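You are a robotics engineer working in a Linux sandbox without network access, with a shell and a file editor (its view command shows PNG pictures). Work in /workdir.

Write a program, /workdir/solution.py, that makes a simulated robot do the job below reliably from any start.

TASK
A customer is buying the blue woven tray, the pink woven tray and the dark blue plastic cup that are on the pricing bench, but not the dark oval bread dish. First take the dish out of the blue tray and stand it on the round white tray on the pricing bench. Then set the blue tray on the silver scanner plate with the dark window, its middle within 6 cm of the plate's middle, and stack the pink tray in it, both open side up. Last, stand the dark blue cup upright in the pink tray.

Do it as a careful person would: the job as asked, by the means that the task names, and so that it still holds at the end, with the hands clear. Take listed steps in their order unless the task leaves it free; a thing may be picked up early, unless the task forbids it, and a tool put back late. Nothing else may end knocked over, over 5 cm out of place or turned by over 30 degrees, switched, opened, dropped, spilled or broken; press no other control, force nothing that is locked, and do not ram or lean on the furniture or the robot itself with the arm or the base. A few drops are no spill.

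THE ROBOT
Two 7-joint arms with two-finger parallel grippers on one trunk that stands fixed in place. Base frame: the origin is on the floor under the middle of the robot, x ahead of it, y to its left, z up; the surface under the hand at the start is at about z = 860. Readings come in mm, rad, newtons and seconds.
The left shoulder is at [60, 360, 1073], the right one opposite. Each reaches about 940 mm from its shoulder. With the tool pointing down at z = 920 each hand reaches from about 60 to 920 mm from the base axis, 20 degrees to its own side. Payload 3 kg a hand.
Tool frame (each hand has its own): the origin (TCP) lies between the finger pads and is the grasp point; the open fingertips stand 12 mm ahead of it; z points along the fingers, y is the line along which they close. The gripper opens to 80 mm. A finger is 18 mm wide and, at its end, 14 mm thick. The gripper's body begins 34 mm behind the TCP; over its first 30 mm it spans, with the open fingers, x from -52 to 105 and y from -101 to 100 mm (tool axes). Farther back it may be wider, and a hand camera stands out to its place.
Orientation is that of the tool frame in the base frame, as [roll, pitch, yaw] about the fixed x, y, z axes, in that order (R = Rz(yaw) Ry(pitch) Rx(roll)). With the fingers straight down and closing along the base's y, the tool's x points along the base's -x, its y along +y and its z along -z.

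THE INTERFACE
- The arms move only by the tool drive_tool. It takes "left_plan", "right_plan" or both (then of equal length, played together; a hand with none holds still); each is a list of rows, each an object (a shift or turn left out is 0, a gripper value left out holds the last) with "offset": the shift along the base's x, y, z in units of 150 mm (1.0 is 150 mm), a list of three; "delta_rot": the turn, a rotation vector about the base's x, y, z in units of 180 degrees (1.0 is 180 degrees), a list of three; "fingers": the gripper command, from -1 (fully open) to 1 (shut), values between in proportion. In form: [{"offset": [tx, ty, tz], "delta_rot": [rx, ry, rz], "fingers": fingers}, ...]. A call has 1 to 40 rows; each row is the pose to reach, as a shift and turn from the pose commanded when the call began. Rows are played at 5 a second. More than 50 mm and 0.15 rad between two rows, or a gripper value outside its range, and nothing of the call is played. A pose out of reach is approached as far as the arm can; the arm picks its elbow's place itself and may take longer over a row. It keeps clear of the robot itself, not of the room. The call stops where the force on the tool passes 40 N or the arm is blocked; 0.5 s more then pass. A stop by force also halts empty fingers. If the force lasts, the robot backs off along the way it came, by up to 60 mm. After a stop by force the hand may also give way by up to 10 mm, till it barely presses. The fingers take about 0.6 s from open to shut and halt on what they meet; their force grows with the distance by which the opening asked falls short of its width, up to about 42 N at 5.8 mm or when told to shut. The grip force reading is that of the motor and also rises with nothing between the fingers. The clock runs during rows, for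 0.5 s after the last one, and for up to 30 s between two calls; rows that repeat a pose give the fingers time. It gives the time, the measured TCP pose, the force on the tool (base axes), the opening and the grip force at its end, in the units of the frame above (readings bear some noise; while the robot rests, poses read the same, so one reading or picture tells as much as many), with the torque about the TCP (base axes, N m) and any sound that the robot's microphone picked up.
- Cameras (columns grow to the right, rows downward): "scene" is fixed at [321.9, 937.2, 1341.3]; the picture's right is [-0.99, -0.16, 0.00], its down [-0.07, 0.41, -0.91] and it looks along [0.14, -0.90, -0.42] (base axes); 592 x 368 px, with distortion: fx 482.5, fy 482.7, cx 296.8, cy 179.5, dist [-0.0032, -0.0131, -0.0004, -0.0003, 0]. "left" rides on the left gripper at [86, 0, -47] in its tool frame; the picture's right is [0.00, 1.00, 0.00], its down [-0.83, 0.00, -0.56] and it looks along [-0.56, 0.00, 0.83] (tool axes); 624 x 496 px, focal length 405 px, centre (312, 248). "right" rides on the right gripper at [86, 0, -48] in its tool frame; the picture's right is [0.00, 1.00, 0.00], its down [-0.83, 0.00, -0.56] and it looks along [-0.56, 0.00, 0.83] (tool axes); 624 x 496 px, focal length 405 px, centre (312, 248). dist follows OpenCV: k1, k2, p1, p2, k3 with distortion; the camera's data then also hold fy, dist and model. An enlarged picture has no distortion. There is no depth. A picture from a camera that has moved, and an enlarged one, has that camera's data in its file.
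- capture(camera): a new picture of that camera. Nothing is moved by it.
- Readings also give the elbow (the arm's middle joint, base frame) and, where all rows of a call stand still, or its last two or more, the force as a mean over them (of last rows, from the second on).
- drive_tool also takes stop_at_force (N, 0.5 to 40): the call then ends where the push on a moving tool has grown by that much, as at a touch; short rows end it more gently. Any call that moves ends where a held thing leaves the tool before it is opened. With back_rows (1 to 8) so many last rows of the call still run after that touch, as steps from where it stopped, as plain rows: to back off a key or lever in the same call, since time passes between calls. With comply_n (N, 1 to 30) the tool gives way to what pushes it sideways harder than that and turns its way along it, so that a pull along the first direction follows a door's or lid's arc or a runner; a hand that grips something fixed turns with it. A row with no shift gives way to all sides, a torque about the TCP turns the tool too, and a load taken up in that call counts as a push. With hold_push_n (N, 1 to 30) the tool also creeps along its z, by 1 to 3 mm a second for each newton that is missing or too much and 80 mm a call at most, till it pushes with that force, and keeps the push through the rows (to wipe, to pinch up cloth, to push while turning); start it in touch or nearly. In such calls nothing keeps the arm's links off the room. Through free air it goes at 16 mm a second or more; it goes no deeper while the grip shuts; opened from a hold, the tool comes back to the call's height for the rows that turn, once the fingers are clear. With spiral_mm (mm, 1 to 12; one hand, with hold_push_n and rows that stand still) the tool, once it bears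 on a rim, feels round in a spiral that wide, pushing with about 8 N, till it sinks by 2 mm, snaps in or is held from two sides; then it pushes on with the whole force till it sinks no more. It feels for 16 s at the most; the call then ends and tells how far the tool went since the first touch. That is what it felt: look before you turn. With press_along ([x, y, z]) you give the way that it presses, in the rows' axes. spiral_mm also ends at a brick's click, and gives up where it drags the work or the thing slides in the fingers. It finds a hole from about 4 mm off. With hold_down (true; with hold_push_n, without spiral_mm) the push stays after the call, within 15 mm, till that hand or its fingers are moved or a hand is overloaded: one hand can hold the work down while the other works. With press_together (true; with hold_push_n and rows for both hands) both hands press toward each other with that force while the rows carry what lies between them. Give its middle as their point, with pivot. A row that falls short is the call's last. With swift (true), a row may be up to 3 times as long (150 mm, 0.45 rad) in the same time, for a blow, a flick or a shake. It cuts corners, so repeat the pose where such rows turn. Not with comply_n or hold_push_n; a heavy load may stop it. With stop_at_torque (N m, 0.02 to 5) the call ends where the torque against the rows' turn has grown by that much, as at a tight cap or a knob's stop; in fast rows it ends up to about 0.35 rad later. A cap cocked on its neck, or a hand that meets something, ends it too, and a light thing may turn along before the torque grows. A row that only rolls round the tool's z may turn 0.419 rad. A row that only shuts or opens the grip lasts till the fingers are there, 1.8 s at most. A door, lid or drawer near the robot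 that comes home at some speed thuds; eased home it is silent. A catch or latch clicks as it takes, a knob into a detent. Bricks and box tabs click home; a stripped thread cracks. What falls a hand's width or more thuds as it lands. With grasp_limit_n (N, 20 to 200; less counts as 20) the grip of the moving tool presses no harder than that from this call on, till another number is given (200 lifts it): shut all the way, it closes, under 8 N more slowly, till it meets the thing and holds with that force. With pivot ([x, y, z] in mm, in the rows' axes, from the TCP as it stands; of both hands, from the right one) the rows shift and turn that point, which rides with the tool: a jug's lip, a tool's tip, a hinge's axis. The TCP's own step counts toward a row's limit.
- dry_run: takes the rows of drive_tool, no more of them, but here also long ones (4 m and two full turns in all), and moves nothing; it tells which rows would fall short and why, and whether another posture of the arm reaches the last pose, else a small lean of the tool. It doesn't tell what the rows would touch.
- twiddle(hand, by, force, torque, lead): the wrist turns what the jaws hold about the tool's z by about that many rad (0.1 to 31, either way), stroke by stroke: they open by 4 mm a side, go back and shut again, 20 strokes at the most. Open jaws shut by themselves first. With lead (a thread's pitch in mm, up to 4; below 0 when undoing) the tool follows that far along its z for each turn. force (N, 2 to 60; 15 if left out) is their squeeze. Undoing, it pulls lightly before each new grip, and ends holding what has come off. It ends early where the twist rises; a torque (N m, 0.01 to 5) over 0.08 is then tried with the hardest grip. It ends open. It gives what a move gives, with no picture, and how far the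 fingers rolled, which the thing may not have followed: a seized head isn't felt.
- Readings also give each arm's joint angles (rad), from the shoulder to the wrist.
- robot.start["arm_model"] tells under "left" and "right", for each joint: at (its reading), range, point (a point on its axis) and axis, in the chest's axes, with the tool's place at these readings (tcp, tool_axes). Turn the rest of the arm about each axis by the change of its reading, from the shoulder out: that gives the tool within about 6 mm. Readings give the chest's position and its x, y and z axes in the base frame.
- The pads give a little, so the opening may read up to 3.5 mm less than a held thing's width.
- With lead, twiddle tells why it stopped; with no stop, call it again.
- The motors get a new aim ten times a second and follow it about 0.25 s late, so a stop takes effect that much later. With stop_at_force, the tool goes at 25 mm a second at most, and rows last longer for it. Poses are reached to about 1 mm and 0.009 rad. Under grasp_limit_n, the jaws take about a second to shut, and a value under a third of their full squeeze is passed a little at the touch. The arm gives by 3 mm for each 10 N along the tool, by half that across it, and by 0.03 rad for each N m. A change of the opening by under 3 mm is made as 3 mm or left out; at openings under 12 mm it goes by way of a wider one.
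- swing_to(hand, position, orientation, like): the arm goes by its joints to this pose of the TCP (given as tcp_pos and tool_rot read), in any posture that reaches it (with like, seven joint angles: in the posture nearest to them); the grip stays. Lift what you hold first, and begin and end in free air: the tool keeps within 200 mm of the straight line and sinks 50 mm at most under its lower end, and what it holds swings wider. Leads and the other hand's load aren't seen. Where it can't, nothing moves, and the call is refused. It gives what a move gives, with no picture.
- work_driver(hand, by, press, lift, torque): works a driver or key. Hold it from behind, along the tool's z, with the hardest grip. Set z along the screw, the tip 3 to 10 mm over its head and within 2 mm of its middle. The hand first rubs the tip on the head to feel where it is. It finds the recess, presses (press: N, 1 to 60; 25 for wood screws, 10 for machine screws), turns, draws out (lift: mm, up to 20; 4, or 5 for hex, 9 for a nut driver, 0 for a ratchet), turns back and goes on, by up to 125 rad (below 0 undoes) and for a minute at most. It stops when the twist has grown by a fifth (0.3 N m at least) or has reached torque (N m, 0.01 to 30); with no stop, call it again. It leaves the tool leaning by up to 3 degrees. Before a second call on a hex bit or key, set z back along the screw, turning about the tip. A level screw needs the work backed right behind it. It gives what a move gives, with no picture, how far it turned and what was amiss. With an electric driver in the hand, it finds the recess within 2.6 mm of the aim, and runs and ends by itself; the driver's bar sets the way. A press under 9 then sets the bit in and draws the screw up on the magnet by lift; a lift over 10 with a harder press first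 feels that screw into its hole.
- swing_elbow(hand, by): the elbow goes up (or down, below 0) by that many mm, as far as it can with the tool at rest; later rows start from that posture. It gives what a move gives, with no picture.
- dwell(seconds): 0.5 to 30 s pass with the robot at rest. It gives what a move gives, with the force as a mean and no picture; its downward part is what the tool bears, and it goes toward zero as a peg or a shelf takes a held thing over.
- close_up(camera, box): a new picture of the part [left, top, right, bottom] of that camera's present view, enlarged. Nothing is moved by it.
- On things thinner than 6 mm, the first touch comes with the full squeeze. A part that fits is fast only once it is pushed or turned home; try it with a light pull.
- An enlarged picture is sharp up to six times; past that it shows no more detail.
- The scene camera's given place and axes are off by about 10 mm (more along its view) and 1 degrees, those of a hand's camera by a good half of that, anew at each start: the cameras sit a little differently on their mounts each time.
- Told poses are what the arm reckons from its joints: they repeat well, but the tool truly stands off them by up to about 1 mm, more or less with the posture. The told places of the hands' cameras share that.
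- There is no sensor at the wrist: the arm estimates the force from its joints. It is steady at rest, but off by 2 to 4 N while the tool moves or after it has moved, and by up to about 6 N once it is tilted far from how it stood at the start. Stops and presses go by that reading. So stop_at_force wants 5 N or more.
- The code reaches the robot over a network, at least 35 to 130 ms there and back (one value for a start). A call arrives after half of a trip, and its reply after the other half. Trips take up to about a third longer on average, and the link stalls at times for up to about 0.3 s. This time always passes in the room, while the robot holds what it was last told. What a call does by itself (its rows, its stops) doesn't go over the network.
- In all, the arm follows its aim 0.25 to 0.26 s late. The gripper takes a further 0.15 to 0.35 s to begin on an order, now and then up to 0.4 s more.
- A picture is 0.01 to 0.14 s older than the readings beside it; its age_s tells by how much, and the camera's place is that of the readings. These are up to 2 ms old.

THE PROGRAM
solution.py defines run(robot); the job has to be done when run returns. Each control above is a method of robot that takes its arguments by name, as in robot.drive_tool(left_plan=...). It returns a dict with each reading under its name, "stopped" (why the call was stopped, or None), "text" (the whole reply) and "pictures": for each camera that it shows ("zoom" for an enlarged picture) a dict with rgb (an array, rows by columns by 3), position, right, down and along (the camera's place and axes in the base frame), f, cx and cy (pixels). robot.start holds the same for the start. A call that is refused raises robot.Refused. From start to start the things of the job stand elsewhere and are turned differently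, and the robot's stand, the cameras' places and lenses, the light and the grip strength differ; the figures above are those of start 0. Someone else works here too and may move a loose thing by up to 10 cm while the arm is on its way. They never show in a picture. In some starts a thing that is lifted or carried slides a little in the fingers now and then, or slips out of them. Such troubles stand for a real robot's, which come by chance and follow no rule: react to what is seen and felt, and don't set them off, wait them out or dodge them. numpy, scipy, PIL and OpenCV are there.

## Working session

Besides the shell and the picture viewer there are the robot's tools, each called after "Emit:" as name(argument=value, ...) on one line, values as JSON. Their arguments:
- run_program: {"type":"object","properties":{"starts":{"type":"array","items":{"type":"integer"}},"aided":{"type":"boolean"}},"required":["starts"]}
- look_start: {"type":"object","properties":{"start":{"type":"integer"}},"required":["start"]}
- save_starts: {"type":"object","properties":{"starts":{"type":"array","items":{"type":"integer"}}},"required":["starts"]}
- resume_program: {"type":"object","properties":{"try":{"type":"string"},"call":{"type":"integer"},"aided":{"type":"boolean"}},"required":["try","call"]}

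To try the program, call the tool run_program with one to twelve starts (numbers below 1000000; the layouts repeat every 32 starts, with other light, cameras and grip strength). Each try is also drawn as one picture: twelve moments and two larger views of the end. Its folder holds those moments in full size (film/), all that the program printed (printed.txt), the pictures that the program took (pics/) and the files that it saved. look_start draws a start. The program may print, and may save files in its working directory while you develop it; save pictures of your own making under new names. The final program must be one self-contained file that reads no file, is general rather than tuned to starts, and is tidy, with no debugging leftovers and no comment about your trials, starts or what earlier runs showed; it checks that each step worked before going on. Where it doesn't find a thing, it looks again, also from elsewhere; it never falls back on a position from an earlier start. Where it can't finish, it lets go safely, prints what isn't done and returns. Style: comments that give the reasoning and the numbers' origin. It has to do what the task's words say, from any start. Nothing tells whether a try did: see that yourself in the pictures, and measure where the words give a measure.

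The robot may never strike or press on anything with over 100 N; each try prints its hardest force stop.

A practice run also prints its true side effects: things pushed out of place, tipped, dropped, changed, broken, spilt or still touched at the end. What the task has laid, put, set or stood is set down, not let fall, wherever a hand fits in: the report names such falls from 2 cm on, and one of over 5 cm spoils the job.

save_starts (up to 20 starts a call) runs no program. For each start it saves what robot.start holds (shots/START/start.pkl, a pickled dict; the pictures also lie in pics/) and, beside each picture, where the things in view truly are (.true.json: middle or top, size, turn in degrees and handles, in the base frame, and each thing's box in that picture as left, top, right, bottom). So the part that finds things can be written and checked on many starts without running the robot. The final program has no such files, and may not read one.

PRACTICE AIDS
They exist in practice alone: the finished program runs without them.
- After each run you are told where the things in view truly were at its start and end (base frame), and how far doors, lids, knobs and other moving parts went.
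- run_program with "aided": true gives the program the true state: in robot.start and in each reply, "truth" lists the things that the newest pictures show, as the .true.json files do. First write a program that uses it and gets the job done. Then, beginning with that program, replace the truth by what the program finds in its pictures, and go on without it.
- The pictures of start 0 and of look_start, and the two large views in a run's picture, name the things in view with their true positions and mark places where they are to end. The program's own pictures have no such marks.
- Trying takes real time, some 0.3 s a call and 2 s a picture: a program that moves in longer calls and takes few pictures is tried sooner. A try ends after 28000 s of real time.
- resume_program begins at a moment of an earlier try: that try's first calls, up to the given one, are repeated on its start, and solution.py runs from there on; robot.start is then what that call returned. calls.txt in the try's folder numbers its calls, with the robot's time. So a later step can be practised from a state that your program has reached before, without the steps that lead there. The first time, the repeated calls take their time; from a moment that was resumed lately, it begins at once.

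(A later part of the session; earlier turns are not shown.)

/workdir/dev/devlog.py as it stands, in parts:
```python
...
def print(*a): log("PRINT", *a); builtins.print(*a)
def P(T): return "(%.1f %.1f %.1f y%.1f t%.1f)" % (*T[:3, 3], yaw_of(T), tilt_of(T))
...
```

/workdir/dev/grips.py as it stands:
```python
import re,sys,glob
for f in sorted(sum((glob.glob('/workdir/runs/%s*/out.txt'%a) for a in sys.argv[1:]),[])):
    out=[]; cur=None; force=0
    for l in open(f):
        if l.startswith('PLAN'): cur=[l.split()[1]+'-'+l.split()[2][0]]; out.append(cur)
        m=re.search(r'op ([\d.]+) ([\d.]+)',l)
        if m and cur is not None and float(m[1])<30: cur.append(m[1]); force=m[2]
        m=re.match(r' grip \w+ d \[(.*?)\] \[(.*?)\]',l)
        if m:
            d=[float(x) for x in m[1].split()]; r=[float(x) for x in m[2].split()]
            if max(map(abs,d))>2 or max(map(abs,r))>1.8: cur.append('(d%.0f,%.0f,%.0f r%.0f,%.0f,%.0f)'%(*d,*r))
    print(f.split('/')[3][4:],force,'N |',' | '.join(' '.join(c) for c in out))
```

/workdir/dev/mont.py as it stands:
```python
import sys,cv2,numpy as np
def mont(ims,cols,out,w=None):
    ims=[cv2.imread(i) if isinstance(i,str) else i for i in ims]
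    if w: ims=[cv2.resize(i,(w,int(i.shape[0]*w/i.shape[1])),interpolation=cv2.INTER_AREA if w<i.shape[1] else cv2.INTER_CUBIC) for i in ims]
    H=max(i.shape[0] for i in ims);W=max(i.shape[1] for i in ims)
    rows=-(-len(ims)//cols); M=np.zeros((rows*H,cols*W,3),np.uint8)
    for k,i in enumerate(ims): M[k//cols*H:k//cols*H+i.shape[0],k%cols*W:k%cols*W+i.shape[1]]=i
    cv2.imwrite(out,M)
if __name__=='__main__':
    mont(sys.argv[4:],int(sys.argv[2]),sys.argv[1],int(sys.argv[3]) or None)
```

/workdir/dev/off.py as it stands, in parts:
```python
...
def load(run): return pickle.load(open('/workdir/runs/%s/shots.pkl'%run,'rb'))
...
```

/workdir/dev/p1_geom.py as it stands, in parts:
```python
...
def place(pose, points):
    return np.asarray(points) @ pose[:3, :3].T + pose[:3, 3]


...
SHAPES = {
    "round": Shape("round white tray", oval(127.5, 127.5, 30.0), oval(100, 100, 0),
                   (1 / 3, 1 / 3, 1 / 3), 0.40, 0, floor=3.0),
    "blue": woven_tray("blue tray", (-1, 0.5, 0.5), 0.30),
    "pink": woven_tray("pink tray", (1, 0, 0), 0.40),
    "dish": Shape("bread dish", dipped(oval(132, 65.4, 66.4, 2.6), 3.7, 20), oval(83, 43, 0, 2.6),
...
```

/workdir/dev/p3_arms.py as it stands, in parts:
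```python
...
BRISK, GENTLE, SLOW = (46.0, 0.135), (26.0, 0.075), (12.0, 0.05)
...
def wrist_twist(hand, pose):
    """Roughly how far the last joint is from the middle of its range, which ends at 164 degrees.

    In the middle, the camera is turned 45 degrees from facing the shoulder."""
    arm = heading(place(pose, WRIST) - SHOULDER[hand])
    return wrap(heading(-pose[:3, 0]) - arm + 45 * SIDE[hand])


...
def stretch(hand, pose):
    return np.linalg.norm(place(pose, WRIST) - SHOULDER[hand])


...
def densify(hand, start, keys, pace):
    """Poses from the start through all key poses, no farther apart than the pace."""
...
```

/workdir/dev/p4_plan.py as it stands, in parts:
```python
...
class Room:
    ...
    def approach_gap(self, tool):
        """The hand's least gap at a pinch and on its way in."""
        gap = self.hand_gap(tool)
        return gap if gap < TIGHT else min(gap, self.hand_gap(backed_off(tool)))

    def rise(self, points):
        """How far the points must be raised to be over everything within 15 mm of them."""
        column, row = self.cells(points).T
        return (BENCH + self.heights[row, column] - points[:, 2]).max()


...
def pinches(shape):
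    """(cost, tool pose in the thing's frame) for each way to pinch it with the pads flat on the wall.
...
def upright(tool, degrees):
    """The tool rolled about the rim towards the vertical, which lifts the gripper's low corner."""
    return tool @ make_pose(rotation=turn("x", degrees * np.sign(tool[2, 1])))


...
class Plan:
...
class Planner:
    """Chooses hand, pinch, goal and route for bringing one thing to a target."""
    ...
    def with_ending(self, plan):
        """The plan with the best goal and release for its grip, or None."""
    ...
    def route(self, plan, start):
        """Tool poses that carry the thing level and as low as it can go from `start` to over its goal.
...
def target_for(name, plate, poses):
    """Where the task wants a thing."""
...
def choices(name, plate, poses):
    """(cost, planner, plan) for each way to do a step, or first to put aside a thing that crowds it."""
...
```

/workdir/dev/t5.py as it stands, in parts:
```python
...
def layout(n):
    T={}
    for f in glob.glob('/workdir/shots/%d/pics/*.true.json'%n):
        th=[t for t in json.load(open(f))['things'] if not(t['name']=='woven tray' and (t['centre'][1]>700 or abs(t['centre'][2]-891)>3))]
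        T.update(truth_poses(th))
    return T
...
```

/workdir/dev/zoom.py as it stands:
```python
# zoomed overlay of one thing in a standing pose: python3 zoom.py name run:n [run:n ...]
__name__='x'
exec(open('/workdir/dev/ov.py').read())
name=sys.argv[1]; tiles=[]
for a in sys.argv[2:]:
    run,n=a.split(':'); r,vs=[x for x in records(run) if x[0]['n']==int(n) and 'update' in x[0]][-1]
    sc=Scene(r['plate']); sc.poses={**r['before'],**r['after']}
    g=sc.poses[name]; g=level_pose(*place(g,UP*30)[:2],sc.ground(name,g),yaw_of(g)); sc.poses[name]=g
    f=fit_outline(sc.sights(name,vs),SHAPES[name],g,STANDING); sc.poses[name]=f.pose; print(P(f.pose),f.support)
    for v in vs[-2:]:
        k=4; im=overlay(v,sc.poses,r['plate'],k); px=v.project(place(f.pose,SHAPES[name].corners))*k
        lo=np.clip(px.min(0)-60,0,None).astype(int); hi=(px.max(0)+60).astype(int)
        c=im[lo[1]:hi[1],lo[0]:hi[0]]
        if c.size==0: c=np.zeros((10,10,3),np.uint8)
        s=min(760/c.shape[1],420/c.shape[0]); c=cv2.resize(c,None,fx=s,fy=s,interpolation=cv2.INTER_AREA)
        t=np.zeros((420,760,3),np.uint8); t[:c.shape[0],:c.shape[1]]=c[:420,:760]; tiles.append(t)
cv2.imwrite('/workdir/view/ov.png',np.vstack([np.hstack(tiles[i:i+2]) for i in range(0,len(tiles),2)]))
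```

```bash
cd /workdir; python3 dev/mont.py view/a.png 3 600 runs/013_start16/pics/{102_left,105_left,106_right}.png runs/013_start6/pics/{055_right,057_left,058_right}.png
```

```text
[ WARN:0@0.007] global loadsave.cpp:275 findDecoder imread_('runs/013_start16/pics/102_left.png'): can't open/read file: check file path/integrity
[ WARN:0@0.007] global loadsave.cpp:275 findDecoder imread_('runs/013_start16/pics/105_left.png'): can't open/read file: check file path/integrity
[ WARN:0@0.007] global loadsave.cpp:275 findDecoder imread_('runs/013_start16/pics/106_right.png'): can't open/read file: check file path/integrity
[ WARN:0@0.007] global loadsave.cpp:275 findDecoder imread_('runs/013_start6/pics/055_right.png'): can't open/read file: check file path/integrity
[ WARN:0@0.007] global loadsave.cpp:275 findDecoder imread_('runs/013_start6/pics/057_left.png'): can't open/read file: check file path/integrity
[ WARN:0@0.007] global loadsave.cpp:275 findDecoder imread_('runs/013_start6/pics/058_right.png'): can't open/read file: check file path/integrity
Traceback (most recent call last):
  File "/workdir/dev/mont.py", line 10, in <module>
    mont(sys.argv[4:],int(sys.argv[2]),sys.argv[1],int(sys.argv[3]) or None)
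    ~~~~^^^^^^^^^^^^^^^^^^^^^^^^^^^^^^^^^^^^^^^^^^^^^^^^^^^^^^^^^^^^^^^^^^^^
  File "/workdir/dev/mont.py", line 4, in mont
    if w: ims=[cv2.resize(i,(w,int(i.shape[0]*w/i.shape[1])),interpolation=cv2.INTER_AREA if w<i.shape[1] else cv2.INTER_CUBIC) for i in ims]
                                   ^^^^^^^
AttributeError: 'NoneType' object has no attribute 'shape'
```

View /workdir/view/a.png

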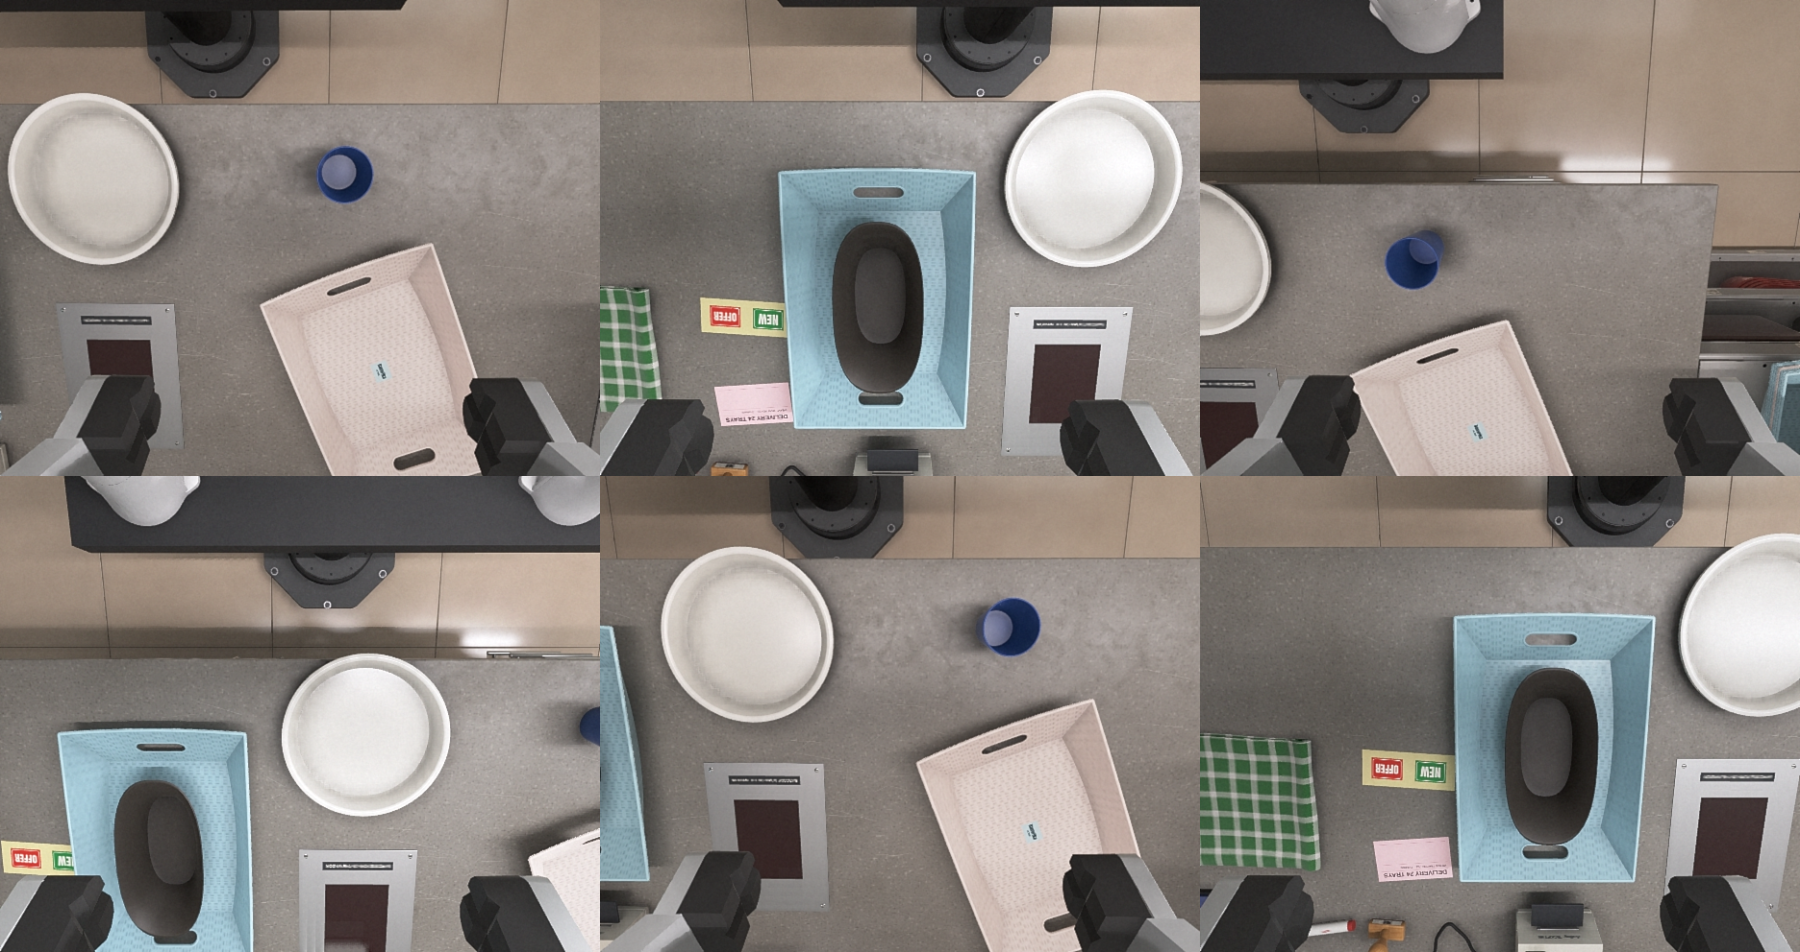

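```bash
cd /workdir; cat > dev/pics.py <<'E'
# montage of recorded shots: python3 pics.py cols width run:n ...
import sys,pickle,cv2,numpy as np
cols,w=int(sys.argv[1]),int(sys.argv[2]); ims=[]
for a in sys.argv[3:]:
    run,n=a.split(':'); s=[s for s in pickle.load(open('/workdir/runs/%s/shots.pkl'%run,'rb')) if 'pic' in s and s['n']==int(n)][0]
    i=s['pic']['rgb'][...,::-1]; ims.append(cv2.resize(i,(w,i.shape[0]*w//i.shape[1]),interpolation=cv2.INTER_AREA))
while len(ims)%cols: ims.append(ims[0]*0)
cv2.imwrite('/workdir/view/a.png',np.vstack([np.hstack(ims[i:i+cols]) for i in range(0,len(ims),cols)]))
E
python3 dev/pics.py 3 500 013_start16:{102,105,106} 013_start6:{55,57,58}; python3 - <<'E'
import pickle
for run,ns in (('013_start16',(102,105,106)),('013_start6',(55,57,58))):
  for s in pickle.load(open('/workdir/runs/%s/shots.pkl'%run,'rb')):
    if 'pic' in s and s['n'] in ns: print(run,s['n'],[(t['name'],t['centre'],t['foot_top_z'],t['tilt']) for t in s['truth'] if t['name'] in('plastic cup',)], s['read']['left_torque'], s['read']['right_torque'])
E
```

```text
013_start16 102 [('plastic cup', [361.0, 336.0, 940.0], [890.0, 990.0], 0)] [0.03, 0.0, 0.07] [-0.01, 0.01, 0.09]
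013_start16 105 [('plastic cup', [669.0, -34.0, 984.0], [914.0, 1054.0], 36)] [0.1, -0.07, -0.1] [0.02, 0.04, 0.0]
013_start16 106 [('plastic cup', [669.0, -34.0, 984.0], [914.0, 1054.0], 36)] [0.1, -0.07, -0.1] [0.02, 0.04, 0.0]
013_start6 55 [('plastic cup', [313.0, 206.0, 910.0], [860.0, 960.0], 0)] [-0.01, -0.05, -0.11] [-0.05, 0.08, -0.13]
013_start6 57 [('plastic cup', [313.0, 206.0, 910.0], [860.0, 960.0], 0)] [-0.11, -0.04, -0.26] [0.16, 0.07, -0.05]
013_start6 58 [('plastic cup', [313.0, 206.0, 910.0], [860.0, 960.0], 0)] [-0.11, -0.04, -0.26] [0.16, 0.07, -0.05]
```

View /workdir/view/a.png

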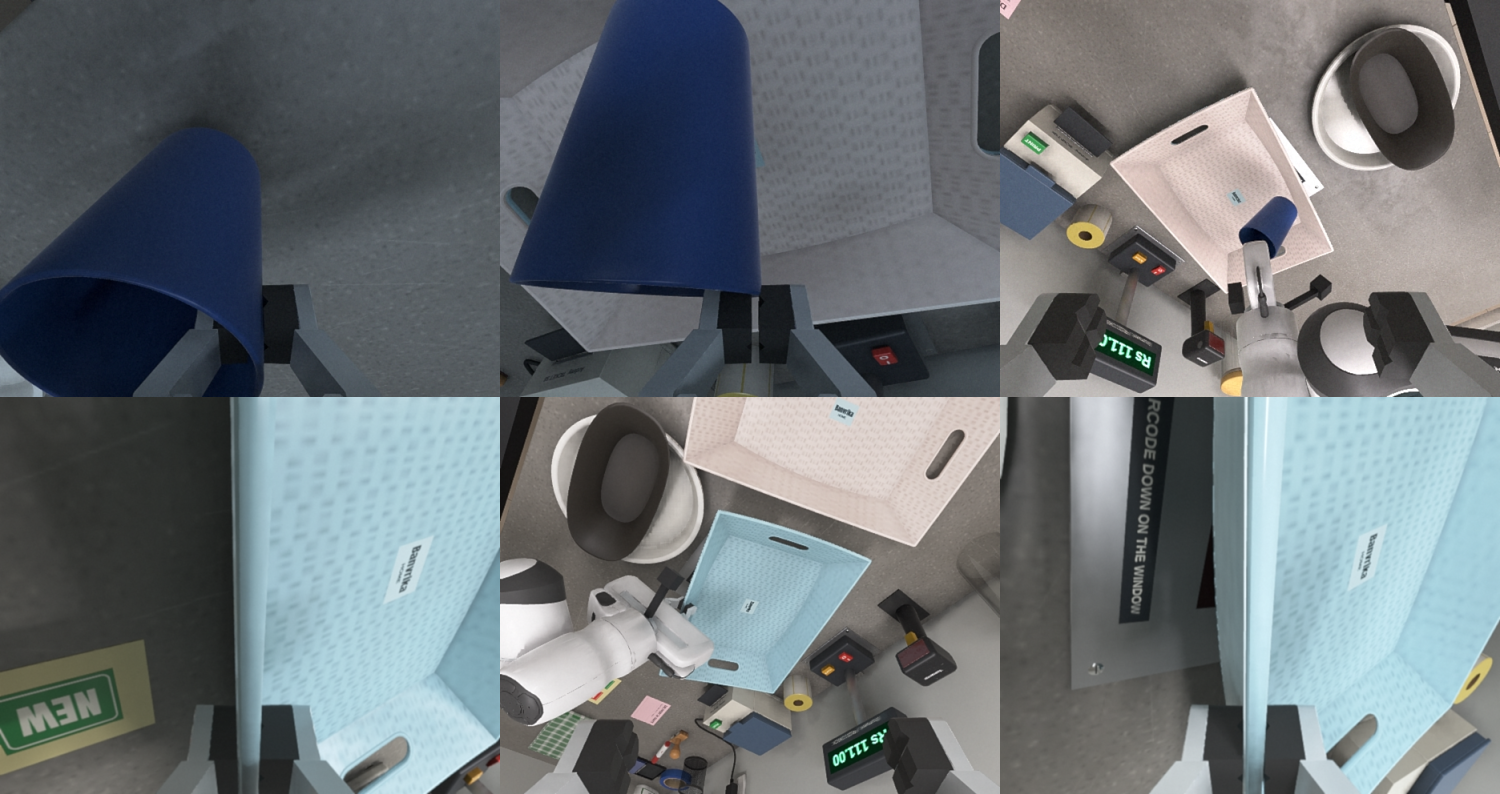

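```bash
cd /workdir/dev; cat > t10.py <<'E'
__name__='x'
exec(open('/workdir/dev/ov.py').read())
S=load(sys.argv[1]); n=int(sys.argv[2])
g=[r for r in S if 'grip' in r and r['n']==n][0]; u=[r for r in S if 'update' in r and r['n']==n][0]
name=g['name']; hand=sys.argv[3]
poses=u['after']; pl=Planner(u['plate'],poses,name,target_for(name,u['plate'],poses))
p=pl.with_ending(Plan(0,name,hand,g['found'],g['tool']))
r=pl.route(p,poses[name])
for t in densify(hand,g['tool'],r,GENTLE):
    T=t@np.linalg.inv(p.held); pts=place(T,SHAPES[name].skin)
    print(T[:3,3].round(0),'rise %.0f'%pl.room.rise(pts),{k:round(cKDTree(place(v,SHAPES[k].skin)).query(pts)[0].min()) for k,v in poses.items() if k!=name})
E
python3 t10.py 013_start16 103 left | head -32; grep -n "sound\|click\|thud\|knock" ../runs/013_start16/out.txt ../runs/011_start5/out.txt | head
```

```text
[360. 336. 880.] rise -20 {'dish': 221, 'pink': 243, 'blue': 252, 'round': 231}
[373. 321. 880.] rise -20 {'dish': 206, 'pink': 223, 'blue': 233, 'round': 215}
[386. 306. 880.] rise -20 {'dish': 191, 'pink': 204, 'blue': 213, 'round': 200}
[399. 292. 880.] rise -20 {'dish': 177, 'pink': 184, 'blue': 194, 'round': 185}
[412. 277. 880.] rise -20 {'dish': 164, 'pink': 165, 'blue': 175, 'round': 170}
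[425. 262. 880.] rise -20 {'dish': 151, 'pink': 146, 'blue': 155, 'round': 156}
[438. 247. 880.] rise -20 {'dish': 139, 'pink': 126, 'blue': 136, 'round': 143}
[451. 233. 880.] rise -20 {'dish': 128, 'pink': 107, 'blue': 117, 'round': 131}
[464. 218. 880.] rise -20 {'dish': 119, 'pink': 88, 'blue': 98, 'round': 119}
[478. 203. 880.] rise -20 {'dish': 111, 'pink': 69, 'blue': 80, 'round': 108}
[491. 188. 880.] rise -20 {'dish': 105, 'pink': 51, 'blue': 61, 'round': 99}
[497. 181. 893.] rise -33 {'dish': 104, 'pink': 43, 'blue': 54, 'round': 96}
[504. 174. 905.] rise -45 {'dish': 104, 'pink': 35, 'blue': 46, 'round': 93}
[510. 166. 927.] rise -67 {'dish': 105, 'pink': 29, 'blue': 40, 'round': 95}
[517. 159. 948.] rise -63 {'dish': 107, 'pink': 29, 'blue': 41, 'round': 102}
[530. 144. 948.] rise -20 {'dish': 107, 'pink': 21, 'blue': 31, 'round': 98}
[543. 129. 948.] rise -20 {'dish': 110, 'pink': 20, 'blue': 25, 'round': 94}
[556. 115. 948.] rise -20 {'dish': 114, 'pink': 20, 'blue': 25, 'round': 92}
[569. 100. 948.] rise -20 {'dish': 119, 'pink': 20, 'blue': 25, 'round': 92}
[582.  85. 948.] rise -20 {'dish': 126, 'pink': 20, 'blue': 25, 'round': 92}
[595.  70. 948.] rise -20 {'dish': 135, 'pink': 21, 'blue': 25, 'round': 94}
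[608.  56. 948.] rise -20 {'dish': 144, 'pink': 27, 'blue': 26, 'round': 98}
[621.  41. 948.] rise -20 {'dish': 154, 'pink': 37, 'blue': 32, 'round': 102}
[634.  26. 948.] rise -20 {'dish': 165, 'pink': 49, 'blue': 42, 'round': 108}
[647.  11. 948.] rise -20 {'dish': 176, 'pink': 61, 'blue': 53, 'round': 116}
[660.  -3. 948.] rise -20 {'dish': 188, 'pink': 72, 'blue': 64, 'round': 124}
[673. -18. 948.] rise -20 {'dish': 200, 'pink': 81, 'blue': 76, 'round': 134}
[686. -33. 948.] rise -20 {'dish': 213, 'pink': 81, 'blue': 86, 'round': 144}
[699. -48. 948.] rise -20 {'dish': 226, 'pink': 81, 'blue': 86, 'round': 156}
```

```bash
cd /workdir/dev
sed -n '/PLAN cup/,/Setback/p' ../runs/013_start14/out.txt | grep -v "see#\|true $" | cut -c1-200 | head -16; grep "PLAN cup" ../runs/013_start14/out.txt | tail -1; cat > t11.py <<'E'
__name__='x'
exec(open('/workdir/dev/t5.py').read())
T=layout(23); plate=T.pop('plate'); print({k:P(v) for k,v in T.items()},P(plate))
for name in ('dish','blue'):
    o=sorted(choices(name,plate,T),key=lambda o:o[0])[0]; T[o[2].name]=o[2].goal
for c,pl,p in choices('pink',plate,T):
    print(c,p.name,p.hand,P(p.pick),P(p.put),stretch(p.hand,p.pick),wrist_twist(p.hand,p.pick),stretch(p.hand,p.put),wrist_twist(p.hand,p.put))
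pl=Planner(plate,T,'pink',target_for('pink',plate,T))
for c,held in pinches(SHAPES['pink']):
    t=T['pink']@held; print(P(t),'st %.0f tw %.0f'%(stretch('left',t),wrist_twist('left',t)),[round(pl.room.approach_gap(upright(t,r))) for r in (0,10,18,26)],[round(stretch('left',upright(t,r))) for r in (10,18,26)])
E
python3 t11.py
```

```text
PLAN cup left c1.7 pick (371.5 466.0 945.0 y-170.0 t174.5) goal (766.2 -49.0 871.0 y30.6 t0.0) put (743.9 -23.0 954.0 y-139.4 t174.5) 
  #98 t159.2 l n9 [369.5, 472.6, 1119.3] F [-1.0, 0.2, 1.4] op 80.0 0.0 
  #99 t160.7 l n4 [369.4, 472.6, 1014.5] F [0.6, 0.2, -0.1] op 44.0 0.0 
  #102 t163.1 l n3 [370.7, 469.6, 981.5] F [1.0, 0.8, 0.8] op 44.0 0.1 
  #105 t166.1 l n3 [372.0, 466.1, 944.8] F [-1.2, 0.2, 2.9] op 44.0 0.0 
  #106 t167.7 l n3 [372.1, 466.0, 945.0] F [-1.1, -0.2, 3.0] op 3.7 30.1 
  #107 t169.0 l n4 [371.4, 465.9, 974.8] F [0.6, -0.1, -0.7] op 3.7 29.9 
 grip cup d [ 0.2 -1.1  0.6] [ 0.4 -1.1  0.1] centre [376.7 433.3 939.9] y0.0 t1.1
    true cup 378,433,890 y40 t0
  #110 t177.9 l n37 [744.6, -25.7, 1031.8] F [0.1, 0.9, 0.5] op 3.7 29.7 
 grip cup d [ 0.3 -0.5 -0.1] [-1.1  0.4 -0. ] centre [766.8 -50.5 997.5] y30.7 t1.1
    true cup 767,-51,947 y71 t1 | cup 767,-51,947 y71 t1
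  #113 t187.1 l n39 [371.4, 466.2, 975.2] F [0.8, 0.0, 0.7] op 3.7 29.6 
  #114 t189.0 l n4 [371.6, 466.4, 945.1] F [0.6, -0.9, 0.6] op 3.7 29.5 
  #115 t190.6 l n3 [371.6, 466.4, 945.1] F [0.7, -0.8, 0.8] op 43.7 0.1 
  #116 t191.9 l n4 [369.8, 472.8, 1014.6] F [-0.5, 0.7, 1.4] op 43.7 0.0 
PLAN cup left c1.9 pick (370.1 467.6 945.0 y10.0 t174.5) goal (765.9 -48.8 871.0 y30.7 t0.0) put (743.5 -22.8 954.0 y40.7 t174.5) 
{'dish': '(550.0 -360.0 864.0 y0.0 t0.0)', 'round': '(400.0 -50.0 860.0 y0.0 t0.0)', 'blue': '(550.0 -360.0 860.0 y0.0 t0.0)', 'pink': '(659.0 325.0 860.0 y167.0 t0.0)', 'cup': '(334.0 380.0 860.0 y0.0 t0.0)'} (710.0 -50.0 862.0 y0.0 t0.0)
4.258044585598099 pink left (687.8 449.7 908.5 y-13.0 t172.0) (583.0 -34.4 942.5 y83.0 t160.0) 646.3879812596858 -158.52043772581231 598.1981883143864 -11.562686642211872
4.761058882999782 pink left (717.0 443.0 908.5 y-13.0 t168.0) (586.6 -4.6 942.5 y83.0 t160.0) 679.3679294110015 -158.61119422844496 582.3034789223213 -14.041770232437955
5.754482699193689 pink left (658.6 456.5 908.5 y-13.0 t176.0) (579.3 -64.2 942.5 y83.0 t160.0) 613.3175697825059 -158.40777766307065 615.1461642895856 -9.217528853233802
(630.2 200.3 908.5 y-13.0 t154.0) st 604 tw -124 [1, 1, 1, 0] [599, 596, 594]
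(630.2 200.3 908.5 y167.0 t154.0) st 604 tw 56 [1, 1, 1, 0] [599, 596, 594]
(659.4 193.5 908.5 y-13.0 t154.0) st 633 tw -124 [1, 1, 2, 2] [628, 625, 624]
(659.4 193.5 908.5 y167.0 t154.0) st 633 tw 56 [2, 2, 2, 2] [628, 625, 624]
(601.0 207.0 908.5 y-13.0 t154.0) st 574 tw -123 [1, 1, 1, 0] [569, 566, 564]
(601.0 207.0 908.5 y167.0 t154.0) st 574 tw 57 [0, 1, 1, 0] [569, 566, 564]
(687.8 449.7 908.5 y167.0 t154.0) st 673 tw 17 [22, 22, 22, 22] [658, 646, 636]
(687.8 449.7 908.5 y-13.0 t154.0) st 673 tw -163 [22, 22, 22, 22] [658, 646, 636]
(658.6 456.5 908.5 y167.0 t154.0) st 646 tw 15 [22, 22, 22, 22] [631, 619, 608]
(658.6 456.5 908.5 y-13.0 t154.0) st 646 tw -165 [22, 22, 22, 22] [631, 619, 608]
(717.0 443.0 908.5 y167.0 t154.0) st 699 tw 18 [22, 22, 22, 22] [685, 674, 664]
(717.0 443.0 908.5 y-13.0 t154.0) st 699 tw -162 [22, 22, 22, 22] [685, 674, 664]
```

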